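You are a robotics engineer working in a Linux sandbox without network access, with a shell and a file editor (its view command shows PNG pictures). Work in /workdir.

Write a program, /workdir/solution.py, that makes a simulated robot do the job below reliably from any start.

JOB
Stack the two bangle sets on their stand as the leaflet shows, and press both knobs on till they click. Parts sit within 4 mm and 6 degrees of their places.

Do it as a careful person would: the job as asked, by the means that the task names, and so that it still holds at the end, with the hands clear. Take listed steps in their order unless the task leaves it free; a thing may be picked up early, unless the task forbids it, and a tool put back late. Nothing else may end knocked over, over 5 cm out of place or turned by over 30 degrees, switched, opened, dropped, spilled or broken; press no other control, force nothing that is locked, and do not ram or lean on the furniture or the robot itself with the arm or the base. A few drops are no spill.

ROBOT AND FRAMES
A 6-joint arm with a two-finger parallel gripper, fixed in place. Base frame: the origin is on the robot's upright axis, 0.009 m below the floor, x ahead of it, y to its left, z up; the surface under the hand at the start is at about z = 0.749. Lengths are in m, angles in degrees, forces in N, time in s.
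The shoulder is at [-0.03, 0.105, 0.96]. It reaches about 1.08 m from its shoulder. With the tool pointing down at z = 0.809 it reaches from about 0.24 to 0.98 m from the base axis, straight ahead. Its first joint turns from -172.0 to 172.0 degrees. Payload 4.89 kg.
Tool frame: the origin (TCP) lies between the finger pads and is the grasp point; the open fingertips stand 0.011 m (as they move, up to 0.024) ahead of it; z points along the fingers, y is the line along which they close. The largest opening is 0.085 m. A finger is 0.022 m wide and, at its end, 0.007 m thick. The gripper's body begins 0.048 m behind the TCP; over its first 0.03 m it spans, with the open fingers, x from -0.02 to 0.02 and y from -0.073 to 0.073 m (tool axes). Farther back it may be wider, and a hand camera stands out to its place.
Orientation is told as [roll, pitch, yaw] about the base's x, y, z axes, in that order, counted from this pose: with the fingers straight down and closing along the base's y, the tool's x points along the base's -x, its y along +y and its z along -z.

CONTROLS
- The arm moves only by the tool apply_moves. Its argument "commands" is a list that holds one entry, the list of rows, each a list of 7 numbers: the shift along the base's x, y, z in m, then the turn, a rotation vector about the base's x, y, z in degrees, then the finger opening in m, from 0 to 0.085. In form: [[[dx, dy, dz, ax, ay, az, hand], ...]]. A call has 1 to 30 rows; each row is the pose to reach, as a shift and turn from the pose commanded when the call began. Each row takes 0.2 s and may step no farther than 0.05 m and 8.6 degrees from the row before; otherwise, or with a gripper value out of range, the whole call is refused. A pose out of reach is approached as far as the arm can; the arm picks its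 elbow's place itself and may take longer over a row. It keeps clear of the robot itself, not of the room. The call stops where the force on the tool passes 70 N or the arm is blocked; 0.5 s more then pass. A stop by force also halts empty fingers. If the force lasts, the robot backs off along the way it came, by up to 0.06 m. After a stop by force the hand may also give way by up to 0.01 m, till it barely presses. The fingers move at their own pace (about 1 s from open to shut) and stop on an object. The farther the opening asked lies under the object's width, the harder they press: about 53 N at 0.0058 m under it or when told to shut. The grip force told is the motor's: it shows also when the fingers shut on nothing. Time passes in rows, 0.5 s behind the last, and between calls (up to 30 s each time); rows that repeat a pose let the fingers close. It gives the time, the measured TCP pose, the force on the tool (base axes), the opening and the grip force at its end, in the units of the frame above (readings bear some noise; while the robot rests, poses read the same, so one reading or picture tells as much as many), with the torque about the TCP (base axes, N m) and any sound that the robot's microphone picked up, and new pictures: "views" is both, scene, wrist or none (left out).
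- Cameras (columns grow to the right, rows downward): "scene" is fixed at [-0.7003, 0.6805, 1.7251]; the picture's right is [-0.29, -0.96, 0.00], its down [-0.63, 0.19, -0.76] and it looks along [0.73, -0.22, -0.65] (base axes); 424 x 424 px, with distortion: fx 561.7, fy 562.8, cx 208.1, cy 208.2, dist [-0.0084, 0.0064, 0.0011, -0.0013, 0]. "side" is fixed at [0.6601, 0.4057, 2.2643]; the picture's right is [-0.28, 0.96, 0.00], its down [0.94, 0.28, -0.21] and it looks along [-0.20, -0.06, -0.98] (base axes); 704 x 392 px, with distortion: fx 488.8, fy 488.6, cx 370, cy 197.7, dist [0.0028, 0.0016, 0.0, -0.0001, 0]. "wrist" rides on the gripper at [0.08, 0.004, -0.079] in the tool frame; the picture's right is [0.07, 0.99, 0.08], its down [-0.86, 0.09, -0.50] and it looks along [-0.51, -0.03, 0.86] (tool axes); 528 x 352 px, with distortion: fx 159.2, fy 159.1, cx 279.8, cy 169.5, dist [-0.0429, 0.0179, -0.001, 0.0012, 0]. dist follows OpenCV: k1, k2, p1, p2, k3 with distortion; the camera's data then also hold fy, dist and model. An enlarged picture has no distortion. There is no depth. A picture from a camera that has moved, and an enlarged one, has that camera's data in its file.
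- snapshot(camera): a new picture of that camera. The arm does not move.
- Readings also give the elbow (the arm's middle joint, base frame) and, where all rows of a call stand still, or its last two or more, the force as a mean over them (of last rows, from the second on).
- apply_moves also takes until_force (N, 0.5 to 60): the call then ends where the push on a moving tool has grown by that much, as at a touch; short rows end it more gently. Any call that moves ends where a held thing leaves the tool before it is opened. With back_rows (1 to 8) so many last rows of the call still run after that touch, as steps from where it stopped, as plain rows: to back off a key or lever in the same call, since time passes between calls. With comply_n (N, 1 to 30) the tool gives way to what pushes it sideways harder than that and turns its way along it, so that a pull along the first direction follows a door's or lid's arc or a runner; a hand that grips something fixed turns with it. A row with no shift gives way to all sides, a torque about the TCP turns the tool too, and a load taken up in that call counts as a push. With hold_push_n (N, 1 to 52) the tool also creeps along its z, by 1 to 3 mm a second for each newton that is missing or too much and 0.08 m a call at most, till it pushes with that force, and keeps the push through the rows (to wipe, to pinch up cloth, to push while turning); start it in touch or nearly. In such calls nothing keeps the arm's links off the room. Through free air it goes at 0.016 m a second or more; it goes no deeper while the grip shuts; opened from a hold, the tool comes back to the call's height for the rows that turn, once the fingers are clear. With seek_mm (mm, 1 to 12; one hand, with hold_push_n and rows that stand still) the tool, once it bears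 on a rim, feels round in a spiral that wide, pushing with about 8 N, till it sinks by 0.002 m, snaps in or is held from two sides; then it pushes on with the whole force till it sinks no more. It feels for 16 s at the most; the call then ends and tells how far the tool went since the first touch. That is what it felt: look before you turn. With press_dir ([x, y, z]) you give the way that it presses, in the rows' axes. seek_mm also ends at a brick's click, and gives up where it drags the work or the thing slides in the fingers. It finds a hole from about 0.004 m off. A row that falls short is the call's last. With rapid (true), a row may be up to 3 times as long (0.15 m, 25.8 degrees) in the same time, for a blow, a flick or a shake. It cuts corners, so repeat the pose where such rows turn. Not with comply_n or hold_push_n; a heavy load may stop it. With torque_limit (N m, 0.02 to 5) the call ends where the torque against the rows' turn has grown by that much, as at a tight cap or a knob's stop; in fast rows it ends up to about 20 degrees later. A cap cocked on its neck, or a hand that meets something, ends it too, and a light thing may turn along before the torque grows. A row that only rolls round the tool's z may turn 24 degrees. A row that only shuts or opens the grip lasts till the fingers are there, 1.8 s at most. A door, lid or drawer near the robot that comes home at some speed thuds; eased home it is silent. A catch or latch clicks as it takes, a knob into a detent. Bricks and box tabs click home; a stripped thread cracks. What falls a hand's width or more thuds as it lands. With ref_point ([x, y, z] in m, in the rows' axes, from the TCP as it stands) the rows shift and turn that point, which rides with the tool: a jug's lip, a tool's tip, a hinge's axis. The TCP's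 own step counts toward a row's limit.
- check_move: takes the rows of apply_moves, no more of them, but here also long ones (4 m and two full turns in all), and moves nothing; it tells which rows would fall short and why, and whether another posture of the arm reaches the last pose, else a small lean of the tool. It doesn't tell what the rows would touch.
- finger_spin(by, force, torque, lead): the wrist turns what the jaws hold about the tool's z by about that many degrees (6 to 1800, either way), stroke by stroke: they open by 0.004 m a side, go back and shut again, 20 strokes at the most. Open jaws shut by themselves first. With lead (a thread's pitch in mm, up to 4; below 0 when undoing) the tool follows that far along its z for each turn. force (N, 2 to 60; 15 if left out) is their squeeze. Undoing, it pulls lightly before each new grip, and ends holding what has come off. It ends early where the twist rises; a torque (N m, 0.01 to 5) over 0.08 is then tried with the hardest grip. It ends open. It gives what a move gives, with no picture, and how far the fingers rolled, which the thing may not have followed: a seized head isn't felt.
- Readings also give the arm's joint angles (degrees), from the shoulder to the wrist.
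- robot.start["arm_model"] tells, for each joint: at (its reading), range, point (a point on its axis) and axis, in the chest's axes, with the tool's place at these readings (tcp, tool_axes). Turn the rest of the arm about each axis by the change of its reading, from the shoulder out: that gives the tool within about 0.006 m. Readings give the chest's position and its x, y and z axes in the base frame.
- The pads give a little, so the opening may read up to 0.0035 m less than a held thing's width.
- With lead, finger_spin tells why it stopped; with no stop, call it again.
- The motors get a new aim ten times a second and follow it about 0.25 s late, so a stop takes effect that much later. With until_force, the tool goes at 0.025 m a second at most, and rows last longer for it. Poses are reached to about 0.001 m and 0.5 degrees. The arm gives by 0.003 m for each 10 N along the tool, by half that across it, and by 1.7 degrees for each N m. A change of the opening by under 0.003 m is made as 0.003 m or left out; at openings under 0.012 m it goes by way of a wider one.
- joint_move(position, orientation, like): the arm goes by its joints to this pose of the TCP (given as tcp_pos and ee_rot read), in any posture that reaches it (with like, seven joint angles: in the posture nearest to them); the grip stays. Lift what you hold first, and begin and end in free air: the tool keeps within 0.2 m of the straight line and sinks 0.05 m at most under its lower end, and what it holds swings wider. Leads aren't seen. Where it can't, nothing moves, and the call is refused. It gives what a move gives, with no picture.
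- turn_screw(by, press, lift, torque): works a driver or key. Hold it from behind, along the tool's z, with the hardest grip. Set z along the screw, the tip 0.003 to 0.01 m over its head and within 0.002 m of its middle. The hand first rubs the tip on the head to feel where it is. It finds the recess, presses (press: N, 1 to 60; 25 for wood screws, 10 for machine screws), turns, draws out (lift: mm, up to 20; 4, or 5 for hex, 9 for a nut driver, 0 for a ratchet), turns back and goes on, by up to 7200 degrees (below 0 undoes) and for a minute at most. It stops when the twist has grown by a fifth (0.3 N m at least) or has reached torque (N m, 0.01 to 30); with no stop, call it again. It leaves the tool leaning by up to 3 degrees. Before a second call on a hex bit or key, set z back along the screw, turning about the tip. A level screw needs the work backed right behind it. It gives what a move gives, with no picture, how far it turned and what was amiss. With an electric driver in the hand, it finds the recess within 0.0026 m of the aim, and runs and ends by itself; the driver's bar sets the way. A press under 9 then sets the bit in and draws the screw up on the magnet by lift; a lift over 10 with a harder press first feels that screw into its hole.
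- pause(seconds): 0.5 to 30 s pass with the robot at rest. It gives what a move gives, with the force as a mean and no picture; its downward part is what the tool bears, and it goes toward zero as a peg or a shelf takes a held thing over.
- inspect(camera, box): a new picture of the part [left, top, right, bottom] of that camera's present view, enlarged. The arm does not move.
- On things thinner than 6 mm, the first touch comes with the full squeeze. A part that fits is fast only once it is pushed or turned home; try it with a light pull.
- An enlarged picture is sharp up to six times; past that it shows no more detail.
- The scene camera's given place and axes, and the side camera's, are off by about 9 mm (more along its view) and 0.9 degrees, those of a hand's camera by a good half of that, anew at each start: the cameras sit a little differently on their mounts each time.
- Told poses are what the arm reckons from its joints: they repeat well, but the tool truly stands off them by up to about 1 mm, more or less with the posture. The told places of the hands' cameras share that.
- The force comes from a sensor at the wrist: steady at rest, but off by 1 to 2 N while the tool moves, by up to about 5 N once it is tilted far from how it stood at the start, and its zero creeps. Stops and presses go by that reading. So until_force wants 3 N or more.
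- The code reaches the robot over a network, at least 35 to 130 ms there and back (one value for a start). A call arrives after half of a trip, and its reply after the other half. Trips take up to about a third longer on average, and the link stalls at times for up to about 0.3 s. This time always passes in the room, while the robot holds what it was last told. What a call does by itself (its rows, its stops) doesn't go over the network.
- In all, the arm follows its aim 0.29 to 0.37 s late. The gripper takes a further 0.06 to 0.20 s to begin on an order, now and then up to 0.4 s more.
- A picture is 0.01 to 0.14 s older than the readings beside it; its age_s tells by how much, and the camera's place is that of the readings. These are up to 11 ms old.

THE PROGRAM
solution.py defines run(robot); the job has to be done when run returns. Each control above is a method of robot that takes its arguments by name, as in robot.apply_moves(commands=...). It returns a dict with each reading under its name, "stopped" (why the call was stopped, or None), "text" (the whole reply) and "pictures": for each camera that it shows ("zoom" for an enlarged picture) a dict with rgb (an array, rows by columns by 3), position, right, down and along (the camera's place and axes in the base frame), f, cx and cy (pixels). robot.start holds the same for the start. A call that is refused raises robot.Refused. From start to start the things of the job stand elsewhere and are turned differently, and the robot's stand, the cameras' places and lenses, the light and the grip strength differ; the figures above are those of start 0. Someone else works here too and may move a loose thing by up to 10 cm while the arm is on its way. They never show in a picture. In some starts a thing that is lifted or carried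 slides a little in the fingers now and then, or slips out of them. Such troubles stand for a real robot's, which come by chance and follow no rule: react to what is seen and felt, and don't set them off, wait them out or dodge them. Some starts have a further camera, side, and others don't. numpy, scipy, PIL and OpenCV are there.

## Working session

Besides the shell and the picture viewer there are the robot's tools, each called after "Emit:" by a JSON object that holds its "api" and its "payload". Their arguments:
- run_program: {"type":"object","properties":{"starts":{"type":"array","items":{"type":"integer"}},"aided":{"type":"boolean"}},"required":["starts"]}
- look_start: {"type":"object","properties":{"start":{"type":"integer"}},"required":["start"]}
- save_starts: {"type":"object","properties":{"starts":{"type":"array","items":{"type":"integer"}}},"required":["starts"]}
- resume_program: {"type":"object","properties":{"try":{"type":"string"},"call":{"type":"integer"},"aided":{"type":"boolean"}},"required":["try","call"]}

Start 0 reads:
t: 0.0
tcp_pos: [0.3565, 0.4324, 1.0816]
ee_rot: [0.0, 0.0, 0.0]
wrist_force: [0.0, 0.0, 0.0]
moment: [0.0, 0.0, 0.0]
opening: 0.0851
grasp_force: 0.0
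joint angles: [40.7, 2.6, 0.0, 96.3, 98.9, 90.0, 40.7]
elbow: [0.07, 0.018, 1.385]
chest position: [-0.0, 0.0, 0.96]
chest axes: [[1.0, 0.0, 0.0], [0.0, 1.0, 0.0], [0.0, 0.0, 1.0]]
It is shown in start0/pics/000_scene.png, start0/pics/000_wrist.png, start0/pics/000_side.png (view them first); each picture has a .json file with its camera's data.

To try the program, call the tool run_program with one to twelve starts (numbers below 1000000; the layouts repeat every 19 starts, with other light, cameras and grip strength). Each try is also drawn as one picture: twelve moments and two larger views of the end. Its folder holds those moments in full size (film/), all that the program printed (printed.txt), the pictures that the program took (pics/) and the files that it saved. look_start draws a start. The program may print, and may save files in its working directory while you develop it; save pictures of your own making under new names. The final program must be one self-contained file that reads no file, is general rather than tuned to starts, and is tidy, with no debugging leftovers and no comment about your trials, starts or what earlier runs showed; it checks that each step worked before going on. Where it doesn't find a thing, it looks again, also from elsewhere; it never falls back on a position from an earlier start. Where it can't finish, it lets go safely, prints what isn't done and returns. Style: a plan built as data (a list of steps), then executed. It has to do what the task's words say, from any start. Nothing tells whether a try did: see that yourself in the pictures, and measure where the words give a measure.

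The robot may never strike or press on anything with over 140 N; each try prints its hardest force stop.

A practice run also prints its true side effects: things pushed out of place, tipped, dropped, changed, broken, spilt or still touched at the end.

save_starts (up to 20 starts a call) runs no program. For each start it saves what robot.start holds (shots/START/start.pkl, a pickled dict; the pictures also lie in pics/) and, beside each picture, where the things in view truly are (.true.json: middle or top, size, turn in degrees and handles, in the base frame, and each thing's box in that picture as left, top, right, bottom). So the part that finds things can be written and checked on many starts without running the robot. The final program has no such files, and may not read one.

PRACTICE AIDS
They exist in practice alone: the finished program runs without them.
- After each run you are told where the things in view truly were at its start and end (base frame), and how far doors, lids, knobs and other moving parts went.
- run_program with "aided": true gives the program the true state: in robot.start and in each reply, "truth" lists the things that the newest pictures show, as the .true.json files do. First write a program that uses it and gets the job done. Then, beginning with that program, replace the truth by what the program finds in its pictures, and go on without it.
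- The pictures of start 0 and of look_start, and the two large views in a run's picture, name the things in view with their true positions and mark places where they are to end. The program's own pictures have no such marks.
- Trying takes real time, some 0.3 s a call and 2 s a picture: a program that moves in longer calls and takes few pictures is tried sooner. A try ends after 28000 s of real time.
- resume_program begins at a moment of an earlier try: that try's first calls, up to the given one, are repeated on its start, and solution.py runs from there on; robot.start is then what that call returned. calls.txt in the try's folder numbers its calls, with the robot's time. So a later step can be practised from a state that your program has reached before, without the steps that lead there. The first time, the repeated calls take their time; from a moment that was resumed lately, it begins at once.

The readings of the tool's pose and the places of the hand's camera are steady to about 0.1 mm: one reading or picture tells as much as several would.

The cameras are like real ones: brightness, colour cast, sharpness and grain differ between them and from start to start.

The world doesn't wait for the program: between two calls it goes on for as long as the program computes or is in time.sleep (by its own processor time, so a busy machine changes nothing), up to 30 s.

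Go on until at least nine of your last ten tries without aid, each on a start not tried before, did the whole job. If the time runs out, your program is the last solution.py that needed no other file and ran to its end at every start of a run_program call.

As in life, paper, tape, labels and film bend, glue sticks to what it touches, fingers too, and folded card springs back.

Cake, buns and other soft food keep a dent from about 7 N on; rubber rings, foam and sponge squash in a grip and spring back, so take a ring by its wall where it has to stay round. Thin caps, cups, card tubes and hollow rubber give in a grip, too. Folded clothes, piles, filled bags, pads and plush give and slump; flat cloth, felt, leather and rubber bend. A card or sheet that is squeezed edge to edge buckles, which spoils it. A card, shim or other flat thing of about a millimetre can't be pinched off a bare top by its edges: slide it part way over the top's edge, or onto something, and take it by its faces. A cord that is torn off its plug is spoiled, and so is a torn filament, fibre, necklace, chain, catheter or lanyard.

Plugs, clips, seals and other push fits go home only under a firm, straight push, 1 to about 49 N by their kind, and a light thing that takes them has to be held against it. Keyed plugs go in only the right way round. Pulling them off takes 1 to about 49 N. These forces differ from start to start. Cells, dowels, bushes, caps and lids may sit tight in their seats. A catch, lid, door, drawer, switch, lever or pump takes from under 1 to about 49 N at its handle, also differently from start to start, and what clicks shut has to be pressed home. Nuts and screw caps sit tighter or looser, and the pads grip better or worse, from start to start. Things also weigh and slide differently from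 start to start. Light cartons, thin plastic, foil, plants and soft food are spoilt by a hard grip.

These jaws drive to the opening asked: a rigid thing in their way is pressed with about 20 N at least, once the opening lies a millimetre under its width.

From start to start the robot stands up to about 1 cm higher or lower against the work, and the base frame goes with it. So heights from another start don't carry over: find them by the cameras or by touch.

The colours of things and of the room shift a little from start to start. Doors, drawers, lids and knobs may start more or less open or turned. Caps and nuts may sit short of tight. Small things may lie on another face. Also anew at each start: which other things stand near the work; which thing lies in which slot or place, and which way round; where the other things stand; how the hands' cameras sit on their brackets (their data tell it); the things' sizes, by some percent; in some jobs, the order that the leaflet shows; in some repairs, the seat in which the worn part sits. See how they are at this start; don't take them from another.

```bash
cd /workdir; ls -laR . | head -50; cat start0/pics/*.json
```

```text
.:
total 16
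drwxr-xr-x  4 agent agent 4096 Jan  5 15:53 .
drwxr-xr-x 22 root  root  4096 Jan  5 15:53 ..
drwxr-xr-x  2 agent agent 4096 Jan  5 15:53 pics
drwxr-xr-x  3 agent agent 4096 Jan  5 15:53 start0

./pics:
total 8
drwxr-xr-x 2 agent agent 4096 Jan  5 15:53 .
drwxr-xr-x 4 agent agent 4096 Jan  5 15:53 ..

./start0:
total 12
drwxr-xr-x 3 agent agent 4096 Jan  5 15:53 .
drwxr-xr-x 4 agent agent 4096 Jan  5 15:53 ..
drwxr-xr-x 2 agent agent 4096 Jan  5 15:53 pics

./start0/pics:
total 952
drwxr-xr-x 2 agent agent   4096 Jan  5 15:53 .
drwxr-xr-x 3 agent agent   4096 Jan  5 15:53 ..
-rw-r--r-- 1 agent agent    278 Jan  1  1970 000_scene.json
-rw-r--r-- 1 agent agent 269527 Jan  1  1970 000_scene.png
-rw-r--r-- 1 agent agent    271 Jan  1  1970 000_side.json
-rw-r--r-- 1 agent agent 404531 Jan  1  1970 000_side.png
-rw-r--r-- 1 agent agent    278 Jan  1  1970 000_wrist.json
-rw-r--r-- 1 agent agent 278150 Jan  1  1970 000_wrist.png
{"position": [-0.7003, 0.6805, 1.7251], "right": [-0.2855, -0.9584, 0.0], "down": [-0.6258, 0.1864, -0.7573], "along": [0.7258, -0.2162, -0.653], "f": 561.7, "cx": 208.1, "cy": 208.2, "fy": 562.8, "dist": [-0.0084, 0.0064, 0.0011, -0.0013, 0], "model": "radial", "age_s": 0.136}{"position": [0.6601, 0.4057, 2.2643], "right": [-0.2821, 0.9594, 0.0], "down": [0.938, 0.2758, -0.2099], "along": [-0.2014, -0.0592, -0.9777], "f": 488.8, "cx": 370.0, "cy": 197.7, "fy": 488.6, "dist": [0.0028, 0.0016, 0.0, -0.0001, 0], "model": "radial", "age_s": 0.13}{"position": [0.2758, 0.4365, 1.1611], "right": [-0.0641, 0.9951, -0.0763], "down": [0.8605, 0.0939, 0.5007], "along": [0.5054, -0.0335, -0.8622], "f": 159.2, "cx": 279.8, "cy": 169.5, "fy": 159.1, "dist": [-0.0429, 0.0179, -0.001, 0.0012, 0], "model": "radial", "age_s": 0.107}
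```

View /workdir/start0/pics/000_scene.png

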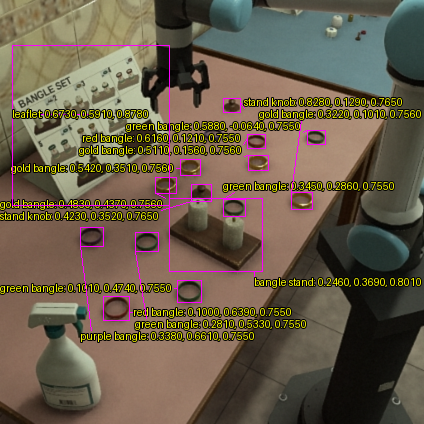

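View /workdir/start0/pics/000_wrist.png

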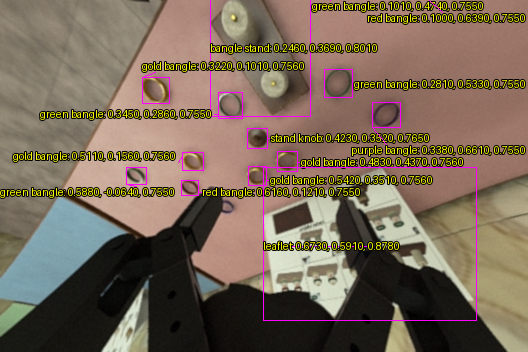

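View /workdir/start0/pics/000_side.png

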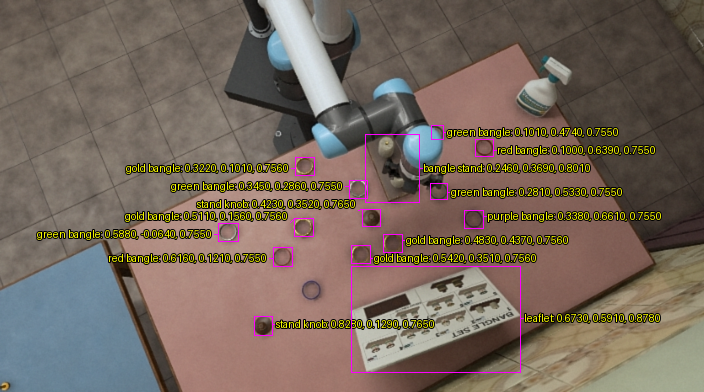

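Emit:
{"api": "save_starts", "payload": {"starts": [0,1,2,3,4,5,6,7,8,9,10,11,12,13,14,15,16,17,18,19]}}

```text
shots/0: start.pkl, pics/000_scene.true.json, pics/000_wrist.true.json, pics/000_side.true.json
shots/1: start.pkl, pics/000_scene.true.json, pics/000_wrist.true.json, pics/000_side.true.json
shots/2: start.pkl, pics/000_scene.true.json, pics/000_wrist.true.json, pics/000_side.true.json
shots/3: start.pkl, pics/000_scene.true.json, pics/000_wrist.true.json, pics/000_side.true.json
shots/4: start.pkl, pics/000_scene.true.json, pics/000_wrist.true.json, pics/000_side.true.json
shots/5: start.pkl, pics/000_scene.true.json, pics/000_wrist.true.json, pics/000_side.true.json
shots/6: start.pkl, pics/000_scene.true.json, pics/000_wrist.true.json, pics/000_side.true.json
shots/7: start.pkl, pics/000_scene.true.json, pics/000_wrist.true.json, pics/000_side.true.json
shots/8: start.pkl, pics/000_scene.true.json, pics/000_wrist.true.json, pics/000_side.true.json
shots/9: start.pkl, pics/000_scene.true.json, pics/000_wrist.true.json, pics/000_side.true.json
shots/10: start.pkl, pics/000_scene.true.json, pics/000_wrist.true.json, pics/000_side.true.json
shots/11: start.pkl, pics/000_scene.true.json, pics/000_wrist.true.json, pics/000_side.true.json
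shots/12: start.pkl, pics/000_scene.true.json, pics/000_wrist.true.json, pics/000_side.true.json
shots/13: start.pkl, pics/000_scene.true.json, pics/000_wrist.true.json, pics/000_side.true.json
shots/14: start.pkl, pics/000_scene.true.json, pics/000_wrist.true.json, pics/000_side.true.json
shots/15: start.pkl, pics/000_scene.true.json, pics/000_wrist.true.json, pics/000_side.true.json
shots/16: start.pkl, pics/000_scene.true.json, pics/000_wrist.true.json, pics/000_side.true.json
shots/17: start.pkl, pics/000_scene.true.json, pics/000_wrist.true.json, pics/000_side.true.json
shots/18: start.pkl, pics/000_scene.true.json, pics/000_wrist.true.json, pics/000_side.true.json
shots/19: start.pkl, pics/000_scene.true.json, pics/000_wrist.true.json, pics/000_side.true.json
```

```bash
cd /workdir; ls -R shots | head -40; cat shots/0/pics/*side.true.json; nproc; free -g; python3 -c "
import pickle
d=pickle.load(open('shots/0/start.pkl','rb'))
for k,v in d.items():
    if k!='pictures': print(k,v)
print({k:(v if k!='rgb' else v.shape) for k,v in d['pictures']['wrist'].items()})
import cv2,scipy,numpy;print(cv2.__version__,scipy.__version__,numpy.__version__)
"; pip list 2>/dev/null
```

```text
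shots:
0
1
10
11
12
13
14
15
16
17
18
19
2
3
4
5
6
7
8
9

shots/0:
pics
start.pkl

shots/0/pics:
000_scene.json
000_scene.png
000_scene.true.json
000_side.json
000_side.png
000_side.true.json
000_wrist.json
000_wrist.png
000_wrist.true.json

shots/1:
pics
start.pkl
{"time_s": 0.0, "things": [{"name": "bangle stand", "centre": [0.246, 0.369, 0.801], "size": [0.21, 0.105, 0.105], "yaw": 37.0, "tilt": 0, "foot_top_z": [0.749, 0.854], "box": [365, 134, 419, 202]}, {"name": "gold bangle", "centre": [0.542, 0.351, 0.756], "size": [0.056, 0.056, 0.015], "yaw": 38.0, "tilt": 0, "foot_top_z": [0.749, 0.764], "box": [351, 245, 370, 263]}, {"name": "gold bangle", "centre": [0.483, 0.437, 0.756], "size": [0.056, 0.056, 0.015], "yaw": -144.0, "tilt": 0, "foot_top_z": [0.749, 0.764], "box": [383, 234, 402, 252]}, {"name": "green bangle", "centre": [0.345, 0.286, 0.755], "size": [0.056, 0.056, 0.012], "yaw": 171.0, "tilt": 0, "foot_top_z": [0.749, 0.761], "box": [349, 180, 367, 198]}, {"name": "green bangle", "centre": [0.101, 0.474, 0.755], "size": [0.056, 0.056, 0.012], "yaw": -167.0, "tilt": 0, "foot_top_z": [0.749, 0.761], "box": [431, 125, 443, 139]}, {"name": "red bangle", "centre": [0.616, 0.121, 0.755], "size": [0.056, 0.056, 0.012], "yaw": -89.0, "tilt": 0, "foot_top_z": [0.749, 0.761], "box": [273, 247, 292, 266]}, {"name": "red bangle", "centre": [0.1, 0.639, 0.755], "size": [0.056, 0.056, 0.012], "yaw": -9.0, "tilt": 0, "foot_top_z": [0.749, 0.761], "box": [475, 139, 493, 156]}, {"name": "green bangle", "centre": [0.281, 0.533, 0.755], "size": [0.056, 0.056, 0.012], "yaw": 161.0, "tilt": 0, "foot_top_z": [0.749, 0.761], "box": [430, 183, 447, 199]}, {"name": "green bangle", "centre": [0.588, -0.064, 0.755], "size": [0.056, 0.056, 0.012], "yaw": 167.0, "tilt": 0, "foot_top_z":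 [0.749, 0.761], "box": [218, 223, 238, 241]}, {"name": "gold bangle", "centre": [0.322, 0.101, 0.756], "size": [0.056, 0.056, 0.015], "yaw": 44.0, "tilt": 0, "foot_top_z": [0.749, 0.764], "box": [295, 157, 314, 175]}, {"name": "gold bangle", "centre": [0.511, 0.156, 0.756], "size": [0.056, 0.056, 0.015], "yaw": 169.0, "tilt": 0, "foot_top_z": [0.749, 0.764], "box": [294, 218, 313, 236]}, {"name": "stand knob", "centre": [0.423, 0.352, 0.765], "size": [0.054, 0.054, 0.033], "yaw": -146.0, "tilt": 0, "foot_top_z": [0.749, 0.782], "box": [362, 209, 380, 226]}, {"name": "stand knob", "centre": [0.828, 0.129, 0.765], "size": [0.054, 0.054, 0.033], "yaw": -180.0, "tilt": 0, "foot_top_z": [0.749, 0.782], "box": [254, 316, 272, 335]}, {"name": "purple bangle", "centre": [0.338, 0.661, 0.755], "size": [0.056, 0.056, 0.012], "yaw": 142.0, "tilt": 0, "foot_top_z": [0.749, 0.761], "box": [464, 210, 483, 228]}, {"name": "leaflet", "centre": [0.673, 0.591, 0.878], "size": [0.41, 0.188, 0.259], "yaw": -55.0, "tilt": 0, "foot_top_z": [0.749, 1.008], "box": [351, 266, 520, 372]}]}2
               total        used        free      shared  buff/cache   available
Mem:               3           0           3           0           0           3
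Swap:              0           0           0
stopped None
text t: 0.0
tcp_pos: [0.3565, 0.4324, 1.0816]
ee_rot: [0.0, 0.0, 0.0]
wrist_force: [0.0, 0.0, 0.0]
moment: [0.0, 0.0, 0.0]
opening: 0.0851
grasp_force: 0.0
joint angles: [40.7, 2.6, 0.0, 96.3, 98.9, 90.0, 40.7]
elbow: [0.07, 0.018, 1.385]
chest position: [-0.0, 0.0, 0.96]
chest axes: [[1.0, 0.0, 0.0], [0.0, 1.0, 0.0], [0.0, 0.0, 1.0]]
t 0.0
tcp_pos [0.3565, 0.4324, 1.0816]
ee_rot [0.0, 0.0, 0.0]
wrist_force [0.0, 0.0, 0.0]
moment [0.0, 0.0, 0.0]
opening 0.0851
grasp_force 0.0
joint angles [40.7, 2.6, 0.0, 96.3, 98.9, 90.0, 40.7]
elbow [0.07, 0.018, 1.385]
chest position [-0.0, 0.0, 0.96]
chest axes [[1.0, 0.0, 0.0], [0.0, 1.0, 0.0], [0.0, 0.0, 1.0]]
arm_model {'at': [40.73, 2.63, 0.0, 96.31, 98.93, 90.0, 40.71], 'range': [[-170.0, 170.0], [-95.0, 112.0], [0.0, 0.0], [2.0, 164.0], [-66.0, 273.0], [-170.0, 170.0], [-175.0, 175.0]], 'point': [[0.06, 0.0, 0.0], [-0.03, 0.1046, 0.0], [-0.03, 0.1046, 0.0], [0.0702, 0.018, 0.4246], [0.3636, 0.2707, 0.3637], [0.2808, 0.3669, 0.3637], [0.3565, 0.4322, 0.2636]], 'axis': [[0.0, 0.0, 1.0], [-0.6525, 0.7578, 0.0], [0.0, 0.0, 0.0], [-0.6525, 0.7578, 0.0], [0.6525, -0.7578, 0.0], [-0.7578, -0.6525, 0.0002], [-0.0002, -0.0001, -1.0]], 'slides': [False, False, False, False, False, False, False], 'tcp': [0.3565, 0.4322, 0.1216], 'tool_axes': [[-1.0, -0.0003, 0.0002], [-0.0003, 1.0, -0.0001], [-0.0002, -0.0001, -1.0]]}
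{'position': array([0.2758, 0.4365, 1.1611]), 'right': array([-0.0641,  0.9951, -0.0763]), 'down': array([0.8605, 0.0939, 0.5007]), 'along': array([ 0.5054, -0.0335, -0.8622]), 'f': 159.2, 'cx': 279.8, 'cy': 169.5, 'fy': 159.1, 'dist': array([-0.0429,  0.0179, -0.001 ,  0.0012,  0.    ]), 'model': 'radial', 'age_s': 0.107, 'rgb': (352, 528, 3)}
4.12.0 1.16.1 2.3.5
```

```bash
cd /workdir; cat > summ.py <<'E'
import json,pickle,numpy as np
from collections import Counter
for s in range(20):
    d=pickle.load(open(f'shots/{s}/start.pkl','rb'))
    th={}
    for c in d['pictures']:
        for t in json.load(open(f'shots/{s}/pics/000_{c}.true.json'))['things']:
            th[(t['name'],tuple(t.get('centre',t.get('top'))))]=t
    print(s,d['tcp_pos'],d['ee_rot'],{c:(p['rgb'].shape[:2],p['f'],list(map(float,p['position']))) for c,p in d['pictures'].items()})
    print('   ',dict(Counter(k[0] for k in th)))
    seen=set()
    for k,t in th.items():
        if k[0] in seen: continue
        seen.add(k[0])
        print('      ',{a:b for a,b in t.items() if a!='box'})
E
python3 summ.py
python3 -c "
import cv2,pickle,numpy as np
for c in ['scene','side','wrist']:
  for h in range(2):
    ims=[]
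    for s in range(h*10,h*10+10):
        d=pickle.load(open(f'shots/{s}/start.pkl','rb'))
        im=d['pictures'][c]['rgb'][:,:,::-1].copy()
        im=cv2.resize(im,{'scene':(424,424),'side':(704,392),'wrist':(528,352)}[c])
        cv2.putText(im,str(s),(5,20),0,0.7,(0,255,255),2)
        ims.append(im)
    ims+=[ims[0]*0]*2
    n=4 if c=='scene' else 3
    cv2.imwrite(f'/tmp/{c}{h}.png',np.vstack([np.hstack(ims[i:i+n]) for i in range(0,12,n)]))
"
```

```text
0 [0.3565, 0.4324, 1.0816] [0.0, 0.0, 0.0] {'scene': ((424, 424), 561.7, [-0.7003, 0.6805, 1.7251]), 'wrist': ((352, 528), 159.2, [0.2758, 0.4365, 1.1611]), 'side': ((392, 704), 488.8, [0.6601, 0.4057, 2.2643])}
    {'bangle stand': 1, 'gold bangle': 4, 'green bangle': 4, 'red bangle': 2, 'stand knob': 2, 'purple bangle': 1, 'leaflet': 1}
       {'name': 'bangle stand', 'centre': [0.246, 0.369, 0.801], 'size': [0.21, 0.105, 0.105], 'yaw': 37.0, 'tilt': 0, 'foot_top_z': [0.749, 0.854]}
       {'name': 'gold bangle', 'centre': [0.542, 0.351, 0.756], 'size': [0.056, 0.056, 0.015], 'yaw': 38.0, 'tilt': 0, 'foot_top_z': [0.749, 0.764]}
       {'name': 'green bangle', 'centre': [0.345, 0.286, 0.755], 'size': [0.056, 0.056, 0.012], 'yaw': 171.0, 'tilt': 0, 'foot_top_z': [0.749, 0.761]}
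       {'name': 'red bangle', 'centre': [0.616, 0.121, 0.755], 'size': [0.056, 0.056, 0.012], 'yaw': -89.0, 'tilt': 0, 'foot_top_z': [0.749, 0.761]}
       {'name': 'stand knob', 'centre': [0.423, 0.352, 0.765], 'size': [0.054, 0.054, 0.033], 'yaw': -146.0, 'tilt': 0, 'foot_top_z': [0.749, 0.782]}
       {'name': 'purple bangle', 'centre': [0.338, 0.661, 0.755], 'size': [0.056, 0.056, 0.012], 'yaw': 142.0, 'tilt': 0, 'foot_top_z': [0.749, 0.761]}
       {'name': 'leaflet', 'centre': [0.673, 0.591, 0.878], 'size': [0.41, 0.188, 0.259], 'yaw': -55.0, 'tilt': 0, 'foot_top_z': [0.749, 1.008]}
1 [0.3096, 0.3938, 1.0689] [0.0, 0.0, 0.0] {'scene': ((424, 424), 395.7, [0.3149, -0.3464, 1.5619]), 'wrist': ((352, 528), 215.6, [0.2257, 0.393, 1.1436]), 'side': ((392, 704), 517.9, [0.5813, 0.5203, 1.8194])}
    {'bangle stand': 1, 'gold bangle': 4, 'green bangle': 4, 'red bangle': 2, 'stand knob': 2}
       {'name': 'bangle stand', 'centre': [0.49, 0.378, 0.8], 'size': [0.208, 0.104, 0.104], 'yaw': 25.0, 'tilt': 0, 'foot_top_z': [0.748, 0.852]}
       {'name': 'gold bangle', 'centre': [0.298, 0.532, 0.756], 'size': [0.056, 0.056, 0.015], 'yaw': 61.0, 'tilt': 0, 'foot_top_z': [0.748, 0.763]}
       {'name': 'green bangle', 'centre': [0.216, 0.461, 0.754], 'size': [0.056, 0.056, 0.012], 'yaw': 42.0, 'tilt': 0, 'foot_top_z': [0.748, 0.76]}
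       {'name': 'red bangle', 'centre': [0.356, 0.453, 0.754], 'size': [0.056, 0.056, 0.012], 'yaw': -21.0, 'tilt': 0, 'foot_top_z': [0.748, 0.76]}
       {'name': 'stand knob', 'centre': [0.433, 0.622, 0.765], 'size': [0.054, 0.054, 0.033], 'yaw': -128.0, 'tilt': 0, 'foot_top_z': [0.748, 0.781]}
2 [0.5592, 0.035, 1.0465] [0.0, 0.0, 0.0] {'scene': ((424, 424), 488.4, [-0.2879, 0.8151, 1.9437]), 'wrist': ((352, 528), 148.8, [0.4794, 0.0336, 1.1253]), 'side': ((392, 704), 513.9, [0.3065, 0.224, 1.8532])}
    {'bangle stand': 1, 'gold bangle': 4, 'green bangle': 4, 'red bangle': 2, 'stand knob': 2}
       {'name': 'bangle stand', 'centre': [0.371, 0.417, 0.803], 'size': [0.23, 0.115, 0.115], 'yaw': -36.0, 'tilt': 0, 'foot_top_z': [0.746, 0.861]}
       {'name': 'gold bangle', 'centre': [0.431, 0.554, 0.754], 'size': [0.062, 0.062, 0.017], 'yaw': -68.0, 'tilt': 0, 'foot_top_z': [0.746, 0.763]}
       {'name': 'green bangle', 'centre': [0.528, 0.506, 0.753], 'size': [0.062, 0.062, 0.014], 'yaw': -151.0, 'tilt': 0, 'foot_top_z': [0.746, 0.76]}
       {'name': 'red bangle', 'centre': [0.092, 0.655, 0.753], 'size': [0.062, 0.062, 0.014], 'yaw': 111.0, 'tilt': 0, 'foot_top_z': [0.746, 0.76]}
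       {'name': 'stand knob', 'centre': [0.166, 0.442, 0.764], 'size': [0.06, 0.06, 0.037], 'yaw': -50.0, 'tilt': 0, 'foot_top_z': [0.746, 0.783]}
3 [0.3222, -0.3717, 1.0598] [0.0, 0.0, 0.0] {'scene': ((424, 424), 370.9, [0.2181, 0.5356, 1.4701]), 'wrist': ((352, 528), 164.2, [0.2415, -0.3777, 1.134]), 'side': ((392, 704), 438.8, [0.2913, -0.4532, 2.2051])}
    {'bangle stand': 1, 'gold bangle': 4, 'green bangle': 4, 'red bangle': 2, 'stand knob': 2}
       {'name': 'bangle stand', 'centre': [0.514, -0.275, 0.803], 'size': [0.226, 0.113, 0.113], 'yaw': -20.0, 'tilt': 0, 'foot_top_z': [0.746, 0.859]}
       {'name': 'gold bangle', 'centre': [0.639, -0.096, 0.755], 'size': [0.061, 0.061, 0.016], 'yaw': -124.0, 'tilt': 0, 'foot_top_z': [0.746, 0.763]}
       {'name': 'green bangle', 'centre': [0.451, -0.081, 0.753], 'size': [0.061, 0.061, 0.013], 'yaw': -142.0, 'tilt': 0, 'foot_top_z': [0.746, 0.76]}
       {'name': 'red bangle', 'centre': [0.441, -0.647, 0.753], 'size': [0.061, 0.061, 0.013], 'yaw': -170.0, 'tilt': 0, 'foot_top_z': [0.746, 0.76]}
       {'name': 'stand knob', 'centre': [0.65, 0.258, 0.764], 'size': [0.059, 0.059, 0.036], 'yaw': 6.0, 'tilt': 0, 'foot_top_z': [0.746, 0.782]}
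4 [-0.0246, 0.5143, 1.112] [0.0, 0.0, -0.1] {'scene': ((424, 424), 373.7, [0.6613, -0.3493, 1.3915]), 'wrist': ((352, 528), 154.1, [-0.1064, 0.5115, 1.1898]), 'side': ((392, 704), 459.1, [0.3353, 0.0352, 1.8302])}
    {'bangle stand': 1, 'gold bangle': 4, 'green bangle': 4, 'red bangle': 2, 'stand knob': 2}
       {'name': 'bangle stand', 'centre': [0.29, 0.556, 0.798], 'size': [0.217, 0.108, 0.108], 'yaw': 29.0, 'tilt': 0, 'foot_top_z': [0.744, 0.853]}
       {'name': 'gold bangle', 'centre': [0.019, 0.573, 0.752], 'size': [0.058, 0.058, 0.016], 'yaw': 4.0, 'tilt': 0, 'foot_top_z': [0.744, 0.76]}
       {'name': 'green bangle', 'centre': [0.091, 0.672, 0.751], 'size': [0.058, 0.058, 0.013], 'yaw': 149.0, 'tilt': 0, 'foot_top_z': [0.744, 0.757]}
       {'name': 'red bangle', 'centre': [0.259, 0.284, 0.751], 'size': [0.058, 0.058, 0.013], 'yaw': -19.0, 'tilt': 0, 'foot_top_z': [0.744, 0.757]}
       {'name': 'stand knob', 'centre': [0.077, 0.843, 0.762], 'size': [0.056, 0.056, 0.034], 'yaw': -115.0, 'tilt': 0, 'foot_top_z': [0.744, 0.779]}
5 [0.2682, 0.587, 1.0048] [0.0, 0.0, 0.0] {'scene': ((424, 424), 404.8, [0.4988, -0.0968, 1.641]), 'wrist': ((352, 528), 152.1, [0.185, 0.5907, 1.0838]), 'side': ((392, 704), 351.2, [0.3452, 0.8171, 1.846])}
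    {'bangle stand': 1, 'gold bangle': 4, 'green bangle': 4, 'red bangle': 2, 'stand knob': 2, 'purple bangle': 1, 'leaflet': 1}
       {'name': 'bangle stand', 'centre': [0.396, 0.486, 0.8], 'size': [0.22, 0.11, 0.11], 'yaw': -23.0, 'tilt': 0, 'foot_top_z': [0.745, 0.855]}
       {'name': 'gold bangle', 'centre': [0.237, 0.602, 0.753], 'size': [0.059, 0.059, 0.016], 'yaw': -108.0, 'tilt': 0, 'foot_top_z': [0.746, 0.761]}
       {'name': 'green bangle', 'centre': [0.36, 0.699, 0.752], 'size': [0.059, 0.059, 0.013], 'yaw': 48.0, 'tilt': 0, 'foot_top_z': [0.746, 0.758]}
       {'name': 'red bangle', 'centre': [0.034, 0.585, 0.752], 'size': [0.059, 0.059, 0.013], 'yaw': 91.0, 'tilt': 0, 'foot_top_z': [0.746, 0.758]}
       {'name': 'stand knob', 'centre': [0.097, 0.898, 0.763], 'size': [0.057, 0.057, 0.035], 'yaw': 97.0, 'tilt': 0, 'foot_top_z': [0.746, 0.78]}
       {'name': 'purple bangle', 'centre': [0.226, 0.749, 0.752], 'size': [0.059, 0.059, 0.013], 'yaw': 157.0, 'tilt': 0, 'foot_top_z': [0.746, 0.758]}
       {'name': 'leaflet', 'centre': [0.566, 0.833, 0.872], 'size': [0.399, 0.183, 0.252], 'yaw': -43.0, 'tilt': 0, 'foot_top_z': [0.746, 0.998]}
6 [0.5227, 0.2023, 1.0676] [0.0, 0.1, -0.1] {'scene': ((424, 424), 415.9, [-0.1994, 0.592, 1.4134]), 'wrist': ((352, 528), 256.3, [0.4356, 0.2022, 1.1486]), 'side': ((392, 704), 425.8, [0.4333, 0.2361, 1.8121])}
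    {'bangle stand': 1, 'gold bangle': 4, 'green bangle': 4, 'red bangle': 2, 'stand knob': 2, 'spray bottle': 1}
       {'name': 'bangle stand', 'centre': [0.57, 0.351, 0.795], 'size': [0.226, 0.113, 0.113], 'yaw': -60.0, 'tilt': 0, 'foot_top_z': [0.739, 0.852]}
       {'name': 'gold bangle', 'centre': [0.387, 0.496, 0.747], 'size': [0.061, 0.061, 0.016], 'yaw': 126.0, 'tilt': 0, 'foot_top_z': [0.739, 0.755]}
       {'name': 'green bangle', 'centre': [0.642, 0.464, 0.746], 'size': [0.061, 0.061, 0.013], 'yaw': 119.0, 'tilt': 0, 'foot_top_z': [0.739, 0.752]}
       {'name': 'red bangle', 'centre': [0.733, 0.292, 0.746], 'size': [0.061, 0.061, 0.013], 'yaw': -55.0, 'tilt': 0, 'foot_top_z': [0.739, 0.752]}
       {'name': 'stand knob', 'centre': [0.225, 0.457, 0.757], 'size': [0.058, 0.058, 0.036], 'yaw': -9.0, 'tilt': 0, 'foot_top_z': [0.739, 0.775]}
       {'name': 'spray bottle', 'centre': [0.508, 0.041, 0.874], 'size': [0.111, 0.058, 0.27], 'yaw': 173.0, 'tilt': 0, 'foot_top_z': [0.739, 1.009]}
7 [0.365, 0.3004, 1.0111] [-0.1, 0.0, 0.0] {'scene': ((424, 424), 406.2, [-0.2285, 0.8211, 1.6296]), 'wrist': ((352, 528), 154.3, [0.2834, 0.3016, 1.0866]), 'side': ((392, 704), 523.1, [-0.0718, 0.4335, 2.1698])}
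    {'bangle stand': 1, 'gold bangle': 4, 'green bangle': 4, 'red bangle': 2, 'stand knob': 2, 'blue bangle': 1, 'cotton bud pot': 1}
       {'name': 'bangle stand', 'centre': [0.245, 0.403, 0.802], 'size': [0.224, 0.112, 0.112], 'yaw': -110.0, 'tilt': 0, 'foot_top_z': [0.747, 0.858]}
       {'name': 'gold bangle', 'centre': [0.285, 0.653, 0.755], 'size': [0.06, 0.06, 0.016], 'yaw': 41.0, 'tilt': 0, 'foot_top_z': [0.747, 0.763]}
       {'name': 'green bangle', 'centre': [0.493, 0.377, 0.753], 'size': [0.06, 0.06, 0.013], 'yaw': 19.0, 'tilt': 0, 'foot_top_z': [0.747, 0.76]}
       {'name': 'red bangle', 'centre': [-0.063, 0.496, 0.753], 'size': [0.06, 0.06, 0.013], 'yaw': -111.0, 'tilt': 0, 'foot_top_z': [0.747, 0.76]}
       {'name': 'stand knob', 'centre': [-0.073, 0.685, 0.764], 'size': [0.058, 0.058, 0.036], 'yaw': -61.0, 'tilt': 0, 'foot_top_z': [0.747, 0.782]}
       {'name': 'blue bangle', 'centre': [0.57, 0.439, 0.753], 'size': [0.06, 0.06, 0.013], 'yaw': 104.0, 'tilt': 0, 'foot_top_z': [0.747, 0.76]}
       {'name': 'cotton bud pot', 'centre': [0.699, 0.451, 0.794], 'size': [0.074, 0.074, 0.095], 'yaw': 146.0, 'tilt': 0, 'foot_top_z': [0.747, 0.842]}
8 [0.5974, 0.1182, 1.0618] [0.0, 0.0, 0.0] {'scene': ((424, 424), 532.1, [-0.2434, 0.5936, 1.4238]), 'wrist': ((352, 528), 200.4, [0.5132, 0.1211, 1.1417]), 'side': ((392, 704), 376.1, [0.232, 0.329, 1.8383])}
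    {'bangle stand': 1, 'gold bangle': 4, 'green bangle': 4, 'red bangle': 2, 'stand knob': 2, 'blue bangle': 1, 'toilet roll': 1}
       {'name': 'bangle stand', 'centre': [0.555, 0.347, 0.796], 'size': [0.217, 0.108, 0.108], 'yaw': -55.0, 'tilt': 0, 'foot_top_z': [0.742, 0.85]}
       {'name': 'gold bangle', 'centre': [0.449, 0.504, 0.75], 'size': [0.058, 0.058, 0.016], 'yaw': -166.0, 'tilt': 0, 'foot_top_z': [0.742, 0.758]}
       {'name': 'green bangle', 'centre': [0.335, 0.425, 0.748], 'size': [0.058, 0.058, 0.013], 'yaw': -42.0, 'tilt': 0, 'foot_top_z': [0.742, 0.755]}
       {'name': 'red bangle', 'centre': [0.662, 0.152, 0.748], 'size': [0.058, 0.058, 0.013], 'yaw': 31.0, 'tilt': 0, 'foot_top_z': [0.742, 0.755]}
       {'name': 'stand knob', 'centre': [0.404, 0.626, 0.759], 'size': [0.056, 0.056, 0.034], 'yaw': -145.0, 'tilt': 0, 'foot_top_z': [0.742, 0.776]}
       {'name': 'blue bangle', 'centre': [0.759, 0.222, 0.748], 'size': [0.058, 0.058, 0.013], 'yaw': 77.0, 'tilt': 0, 'foot_top_z': [0.742, 0.755]}
       {'name': 'toilet roll', 'centre': [0.916, -0.047, 0.791], 'size': [0.112, 0.112, 0.098], 'yaw': -12.0, 'tilt': 0, 'foot_top_z': [0.742, 0.84]}
9 [-0.023, 0.5901, 1.1017] [0.1, 0.0, 0.0] {'scene': ((424, 424), 545.5, [0.7973, -0.4243, 1.7257]), 'wrist': ((352, 528), 136.9, [-0.1016, 0.5868, 1.1824]), 'side': ((392, 704), 371.9, [0.5397, 0.6179, 1.8689])}
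    {'bangle stand': 1, 'gold bangle': 4, 'green bangle': 4, 'red bangle': 2, 'stand knob': 2}
       {'name': 'bangle stand', 'centre': [0.287, 0.577, 0.798], 'size': [0.223, 0.112, 0.112], 'yaw': -36.0, 'tilt': 0, 'foot_top_z': [0.742, 0.854]}
       {'name': 'gold bangle', 'centre': [0.481, 0.608, 0.75], 'size': [0.06, 0.06, 0.016], 'yaw': -151.0, 'tilt': 0, 'foot_top_z': [0.742, 0.758]}
       {'name': 'green bangle', 'centre': [0.035, 0.803, 0.749], 'size': [0.06, 0.06, 0.013], 'yaw': -131.0, 'tilt': 0, 'foot_top_z': [0.742, 0.755]}
       {'name': 'red bangle', 'centre': [0.727, 0.363, 0.749], 'size': [0.06, 0.06, 0.013], 'yaw': 48.0, 'tilt': 0, 'foot_top_z': [0.742, 0.755]}
       {'name': 'stand knob', 'centre': [-0.08, 0.687, 0.76], 'size': [0.058, 0.058, 0.036], 'yaw': -42.0, 'tilt': 0, 'foot_top_z': [0.742, 0.778]}
10 [0.2485, 0.5601, 0.9979] [0.0, 0.0, -0.1] {'scene': ((424, 424), 366.9, [0.6499, -0.3609, 1.6102]), 'wrist': ((352, 528), 243.1, [0.1682, 0.5549, 1.0734]), 'side': ((392, 704), 459.5, [0.4425, 0.1429, 1.889])}
    {'bangle stand': 1, 'gold bangle': 4, 'green bangle': 4, 'red bangle': 2, 'stand knob': 2, 'purple bangle': 1}
       {'name': 'bangle stand', 'centre': [0.596, 0.484, 0.788], 'size': [0.204, 0.102, 0.102], 'yaw': -150.0, 'tilt': 0, 'foot_top_z': [0.737, 0.839]}
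       {'name': 'gold bangle', 'centre': [0.662, 0.143, 0.745], 'size': [0.055, 0.055, 0.015], 'yaw': -24.0, 'tilt': 0, 'foot_top_z': [0.737, 0.752]}
       {'name': 'green bangle', 'centre': [0.293, 0.339, 0.743], 'size': [0.055, 0.055, 0.012], 'yaw': -2.0, 'tilt': 0, 'foot_top_z': [0.737, 0.749]}
       {'name': 'red bangle', 'centre': [0.363, 0.397, 0.743], 'size': [0.055, 0.055, 0.012], 'yaw': 119.0, 'tilt': 0, 'foot_top_z': [0.737, 0.749]}
       {'name': 'stand knob', 'centre': [0.196, 0.391, 0.754], 'size': [0.053, 0.053, 0.032], 'yaw': 154.0, 'tilt': 0, 'foot_top_z': [0.737, 0.77]}
       {'name': 'purple bangle', 'centre': [0.524, 0.722, 0.743], 'size': [0.055, 0.055, 0.012], 'yaw': -175.0, 'tilt': 0, 'foot_top_z': [0.737, 0.749]}
11 [0.5294, 0.0231, 1.0893] [0.1, -0.1, -0.1] {'scene': ((424, 424), 427.9, [-0.4011, 0.3267, 1.4951]), 'wrist': ((352, 528), 144.4, [0.4454, 0.0237, 1.1643]), 'side': ((392, 704), 389.6, [0.1963, 0.2773, 1.8856])}
    {'bangle stand': 1, 'gold bangle': 4, 'green bangle': 4, 'red bangle': 2, 'stand knob': 2}
       {'name': 'bangle stand', 'centre': [0.386, 0.463, 0.8], 'size': [0.222, 0.111, 0.111], 'yaw': -140.0, 'tilt': 0, 'foot_top_z': [0.745, 0.856]}
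       {'name': 'gold bangle', 'centre': [0.402, 0.714, 0.753], 'size': [0.059, 0.059, 0.016], 'yaw': 38.0, 'tilt': 0, 'foot_top_z': [0.745, 0.761]}
       {'name': 'green bangle', 'centre': [0.835, 0.285, 0.751], 'size': [0.059, 0.059, 0.013], 'yaw': -168.0, 'tilt': 0, 'foot_top_z': [0.745, 0.758]}
       {'name': 'red bangle', 'centre': [0.357, 0.634, 0.751], 'size': [0.059, 0.059, 0.013], 'yaw': -139.0, 'tilt': 0, 'foot_top_z': [0.745, 0.758]}
       {'name': 'stand knob', 'centre': [0.207, 0.536, 0.762], 'size': [0.057, 0.057, 0.035], 'yaw': 129.0, 'tilt': 0, 'foot_top_z': [0.745, 0.78]}
12 [0.4192, 0.3055, 1.0704] [0.0, 0.0, -0.1] {'scene': ((424, 424), 357.7, [-0.0809, 0.8336, 1.4671]), 'wrist': ((352, 528), 188.0, [0.3377, 0.2994, 1.1458]), 'side': ((392, 704), 402.1, [0.6177, 0.3886, 1.8711])}
    {'bangle stand': 1, 'gold bangle': 4, 'green bangle': 4, 'red bangle': 2, 'stand knob': 2, 'face wash tube': 1, 'blue bangle': 1, 'purple bangle': 1}
       {'name': 'bangle stand', 'centre': [0.379, 0.304, 0.797], 'size': [0.204, 0.102, 0.102], 'yaw': -141.0, 'tilt': 0, 'foot_top_z': [0.745, 0.848]}
       {'name': 'gold bangle', 'centre': [0.624, 0.31, 0.753], 'size': [0.055, 0.055, 0.015], 'yaw': -123.0, 'tilt': 0, 'foot_top_z': [0.745, 0.76]}
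       {'name': 'green bangle', 'centre': [0.726, -0.058, 0.751], 'size': [0.055, 0.055, 0.012], 'yaw': -43.0, 'tilt': 0, 'foot_top_z': [0.745, 0.757]}
       {'name': 'red bangle', 'centre': [0.522, 0.089, 0.751], 'size': [0.055, 0.055, 0.012], 'yaw': -168.0, 'tilt': 0, 'foot_top_z': [0.745, 0.757]}
       {'name': 'stand knob', 'centre': [0.257, 0.58, 0.762], 'size': [0.053, 0.053, 0.033], 'yaw': -151.0, 'tilt': 0, 'foot_top_z': [0.745, 0.778]}
       {'name': 'face wash tube', 'centre': [0.439, -0.016, 0.839], 'size': [0.074, 0.051, 0.187], 'yaw': 178.0, 'tilt': 0, 'foot_top_z': [0.745, 0.932]}
       {'name': 'blue bangle', 'centre': [0.673, 0.181, 0.751], 'size': [0.055, 0.055, 0.012], 'yaw': 147.0, 'tilt': 0, 'foot_top_z': [0.745, 0.757]}
       {'name': 'purple bangle', 'centre': [0.529, 0.598, 0.751], 'size': [0.055, 0.055, 0.012], 'yaw': 88.0, 'tilt': 0, 'foot_top_z': [0.745, 0.757]}
13 [0.4889, 0.2791, 1.0031] [0.0, 0.1, 0.1] {'scene': ((424, 424), 399.2, [0.0033, 0.7936, 1.3825]), 'wrist': ((352, 528), 154.2, [0.4082, 0.2822, 1.0786]), 'side': ((392, 704), 374.1, [0.4644, 0.2005, 1.8779])}
    {'bangle stand': 1, 'gold bangle': 4, 'green bangle': 4, 'red bangle': 2, 'stand knob': 2}
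       {'name': 'bangle stand', 'centre': [0.737, 0.297, 0.788], 'size': [0.211, 0.106, 0.106], 'yaw': -71.0, 'tilt': 0, 'foot_top_z': [0.736, 0.841]}
       {'name': 'gold bangle', 'centre': [0.71, 0.062, 0.743], 'size': [0.057, 0.057, 0.015], 'yaw': -44.0, 'tilt': 0, 'foot_top_z': [0.736, 0.751]}
       {'name': 'green bangle', 'centre': [0.766, 0.466, 0.742], 'size': [0.057, 0.057, 0.012], 'yaw': 149.0, 'tilt': 0, 'foot_top_z': [0.736, 0.748]}
       {'name': 'red bangle', 'centre': [0.543, 0.507, 0.742], 'size': [0.057, 0.057, 0.012], 'yaw': 0.0, 'tilt': 0, 'foot_top_z': [0.736, 0.748]}
       {'name': 'stand knob', 'centre': [0.686, 0.656, 0.752], 'size': [0.055, 0.055, 0.034], 'yaw': 114.0, 'tilt': 0, 'foot_top_z': [0.736, 0.769]}
14 [0.612, 0.1318, 1.056] [-0.1, 0.0, -0.1] {'scene': ((424, 424), 361.6, [-0.1497, 0.8232, 1.593]), 'wrist': ((352, 528), 142.9, [0.533, 0.1357, 1.1331]), 'side': ((392, 704), 345.9, [0.0666, 0.2415, 1.8192])}
    {'bangle stand': 1, 'gold bangle': 4, 'green bangle': 4, 'red bangle': 2, 'stand knob': 2, 'face wash tube': 1, 'blue bangle': 1}
       {'name': 'bangle stand', 'centre': [0.416, 0.402, 0.807], 'size': [0.235, 0.118, 0.118], 'yaw': -51.0, 'tilt': 0, 'foot_top_z': [0.748, 0.866]}
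       {'name': 'gold bangle', 'centre': [0.315, 0.562, 0.757], 'size': [0.063, 0.063, 0.017], 'yaw': -103.0, 'tilt': 0, 'foot_top_z': [0.748, 0.765]}
       {'name': 'green bangle', 'centre': [0.309, 0.822, 0.755], 'size': [0.063, 0.063, 0.014], 'yaw': 139.0, 'tilt': 0, 'foot_top_z': [0.748, 0.762]}
       {'name': 'red bangle', 'centre': [0.52, 0.442, 0.755], 'size': [0.063, 0.063, 0.014], 'yaw': -73.0, 'tilt': 0, 'foot_top_z': [0.748, 0.762]}
       {'name': 'stand knob', 'centre': [0.163, 0.612, 0.767], 'size': [0.061, 0.061, 0.037], 'yaw': -94.0, 'tilt': 0, 'foot_top_z': [0.748, 0.786]}
       {'name': 'face wash tube', 'centre': [0.845, 0.126, 0.842], 'size': [0.074, 0.051, 0.187], 'yaw': 129.0, 'tilt': 0, 'foot_top_z': [0.748, 0.935]}
       {'name': 'blue bangle', 'centre': [0.717, 0.276, 0.755], 'size': [0.063, 0.063, 0.014], 'yaw': 127.0, 'tilt': 0, 'foot_top_z': [0.748, 0.762]}
15 [0.5041, 0.0503, 1.1007] [0.0, -0.1, -0.1] {'scene': ((424, 424), 590.4, [-0.3253, 1.0771, 1.5723]), 'wrist': ((352, 528), 157.6, [0.4267, 0.051, 1.1787]), 'side': ((392, 704), 302.5, [0.1781, 0.431, 1.8441])}
    {'bangle stand': 1, 'gold bangle': 4, 'green bangle': 4, 'red bangle': 2, 'stand knob': 2, 'blue bangle': 1}
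       {'name': 'bangle stand', 'centre': [0.541, 0.277, 0.795], 'size': [0.212, 0.106, 0.106], 'yaw': -76.0, 'tilt': 0, 'foot_top_z': [0.742, 0.848]}
       {'name': 'gold bangle', 'centre': [0.306, 0.232, 0.75], 'size': [0.057, 0.057, 0.015], 'yaw': -38.0, 'tilt': 0, 'foot_top_z': [0.742, 0.757]}
       {'name': 'green bangle', 'centre': [0.257, 0.598, 0.748], 'size': [0.057, 0.057, 0.013], 'yaw': -90.0, 'tilt': 0, 'foot_top_z': [0.742, 0.755]}
       {'name': 'red bangle', 'centre': [0.641, 0.013, 0.748], 'size': [0.057, 0.057, 0.013], 'yaw': -166.0, 'tilt': 0, 'foot_top_z': [0.742, 0.755]}
       {'name': 'stand knob', 'centre': [0.184, 0.516, 0.759], 'size': [0.055, 0.055, 0.034], 'yaw': -110.0, 'tilt': 0, 'foot_top_z': [0.742, 0.776]}
       {'name': 'blue bangle', 'centre': [0.781, 0.089, 0.748], 'size': [0.057, 0.057, 0.013], 'yaw': 134.0, 'tilt': 0, 'foot_top_z': [0.742, 0.755]}
16 [0.4131, 0.3758, 1.0461] [0.0, 0.0, -0.1] {'scene': ((424, 424), 545.1, [0.6503, -0.565, 1.8559]), 'wrist': ((352, 528), 139.5, [0.3324, 0.3737, 1.1273]), 'side': ((392, 704), 464.4, [-0.0873, 0.4459, 2.1878])}
    {'bangle stand': 1, 'gold bangle': 4, 'green bangle': 4, 'red bangle': 2, 'stand knob': 2, 'blue bangle': 1}
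       {'name': 'bangle stand', 'centre': [0.38, 0.413, 0.798], 'size': [0.229, 0.115, 0.115], 'yaw': -147.0, 'tilt': 0, 'foot_top_z': [0.741, 0.856]}
       {'name': 'gold bangle', 'centre': [0.15, 0.75, 0.749], 'size': [0.061, 0.061, 0.017], 'yaw': 178.0, 'tilt': 0, 'foot_top_z': [0.741, 0.758]}
       {'name': 'green bangle', 'centre': [0.911, 0.242, 0.748], 'size': [0.061, 0.061, 0.014], 'yaw': 86.0, 'tilt': 0, 'foot_top_z': [0.741, 0.755]}
       {'name': 'red bangle', 'centre': [0.63, 0.481, 0.748], 'size': [0.061, 0.061, 0.014], 'yaw': -63.0, 'tilt': 0, 'foot_top_z': [0.741, 0.755]}
       {'name': 'stand knob', 'centre': [0.413, 0.892, 0.759], 'size': [0.059, 0.059, 0.036], 'yaw': -111.0, 'tilt': 0, 'foot_top_z': [0.741, 0.777]}
       {'name': 'blue bangle', 'centre': [0.736, 0.41, 0.748], 'size': [0.061, 0.061, 0.014], 'yaw': 109.0, 'tilt': 0, 'foot_top_z': [0.741, 0.755]}
17 [0.2616, 0.3762, 1.0044] [0.0, 0.0, 0.1] {'scene': ((424, 424), 380.9, [0.6485, -0.1846, 1.7178]), 'wrist': ((352, 528), 179.2, [0.187, 0.3753, 1.0799]), 'side': ((392, 704), 395.8, [0.2149, 0.4347, 1.8885])}
    {'bangle stand': 1, 'gold bangle': 4, 'green bangle': 4, 'red bangle': 2, 'stand knob': 2}
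       {'name': 'bangle stand', 'centre': [0.401, 0.401, 0.795], 'size': [0.212, 0.106, 0.106], 'yaw': -137.0, 'tilt': 0, 'foot_top_z': [0.742, 0.848]}
       {'name': 'gold bangle', 'centre': [0.374, 0.562, 0.75], 'size': [0.057, 0.057, 0.015], 'yaw': 40.0, 'tilt': 0, 'foot_top_z': [0.742, 0.757]}
       {'name': 'green bangle', 'centre': [0.334, 0.786, 0.748], 'size': [0.057, 0.057, 0.013], 'yaw': -13.0, 'tilt': 0, 'foot_top_z': [0.742, 0.754]}
       {'name': 'red bangle', 'centre': [0.874, 0.155, 0.748], 'size': [0.057, 0.057, 0.013], 'yaw': -52.0, 'tilt': 0, 'foot_top_z': [0.742, 0.754]}
       {'name': 'stand knob', 'centre': [0.409, 0.904, 0.759], 'size': [0.055, 0.055, 0.034], 'yaw': -48.0, 'tilt': 0, 'foot_top_z': [0.742, 0.776]}
18 [0.4759, 0.1412, 1.1001] [0.0, 0.0, 0.0] {'scene': ((424, 424), 358.1, [0.4557, -0.4602, 1.5532]), 'wrist': ((352, 528), 153.1, [0.3987, 0.1431, 1.179]), 'side': ((392, 704), 378.8, [0.2802, 0.2786, 1.8813])}
    {'bangle stand': 1, 'gold bangle': 4, 'green bangle': 4, 'red bangle': 2, 'stand knob': 2, 'toilet roll': 1}
       {'name': 'bangle stand', 'centre': [0.373, 0.252, 0.793], 'size': [0.232, 0.116, 0.116], 'yaw': 145.0, 'tilt': 0, 'foot_top_z': [0.735, 0.851]}
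       {'name': 'gold bangle', 'centre': [0.278, 0.531, 0.743], 'size': [0.062, 0.062, 0.017], 'yaw': -85.0, 'tilt': 0, 'foot_top_z': [0.735, 0.752]}
       {'name': 'green bangle', 'centre': [0.656, 0.473, 0.742], 'size': [0.062, 0.062, 0.014], 'yaw': 129.0, 'tilt': 0, 'foot_top_z': [0.735, 0.748]}
       {'name': 'red bangle', 'centre': [0.414, 0.758, 0.742], 'size': [0.062, 0.062, 0.014], 'yaw': -89.0, 'tilt': 0, 'foot_top_z': [0.735, 0.748]}
       {'name': 'stand knob', 'centre': [0.415, 0.59, 0.753], 'size': [0.06, 0.06, 0.037], 'yaw': 102.0, 'tilt': 0, 'foot_top_z': [0.735, 0.772]}
       {'name': 'toilet roll', 'centre': [0.585, 0.021, 0.784], 'size': [0.112, 0.112, 0.098], 'yaw': 151.0, 'tilt': 0, 'foot_top_z': [0.735, 0.833]}
19 [0.5409, 0.1838, 1.0786] [0.0, 0.0, 0.0] {'scene': ((424, 424), 556.2, [-0.5949, 0.8206, 2.335]), 'wrist': ((352, 528), 180.0, [0.4622, 0.1887, 1.1567]), 'side': ((392, 704), 517.9, [0.1697, 0.0599, 2.2804])}
    {'bangle stand': 1, 'gold bangle': 4, 'green bangle': 4, 'red bangle': 2, 'stand knob': 2, 'blue bangle': 1}
       {'name': 'bangle stand', 'centre': [0.246, 0.369, 0.801], 'size': [0.21, 0.105, 0.105], 'yaw': 37.0, 'tilt': 0, 'foot_top_z': [0.749, 0.854]}
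       {'name': 'gold bangle', 'centre': [0.542, 0.351, 0.756], 'size': [0.056, 0.056, 0.015], 'yaw': 38.0, 'tilt': 0, 'foot_top_z': [0.749, 0.764]}
       {'name': 'green bangle', 'centre': [0.345, 0.286, 0.755], 'size': [0.056, 0.056, 0.012], 'yaw': 171.0, 'tilt': 0, 'foot_top_z': [0.749, 0.761]}
       {'name': 'red bangle', 'centre': [0.616, 0.121, 0.755], 'size': [0.056, 0.056, 0.012], 'yaw': -89.0, 'tilt': 0, 'foot_top_z': [0.749, 0.761]}
       {'name': 'stand knob', 'centre': [0.423, 0.352, 0.765], 'size': [0.054, 0.054, 0.033], 'yaw': -146.0, 'tilt': 0, 'foot_top_z': [0.749, 0.782]}
       {'name': 'blue bangle', 'centre': [0.688, 0.237, 0.755], 'size': [0.056, 0.056, 0.012], 'yaw': 116.0, 'tilt': 0, 'foot_top_z': [0.749, 0.761]}
```

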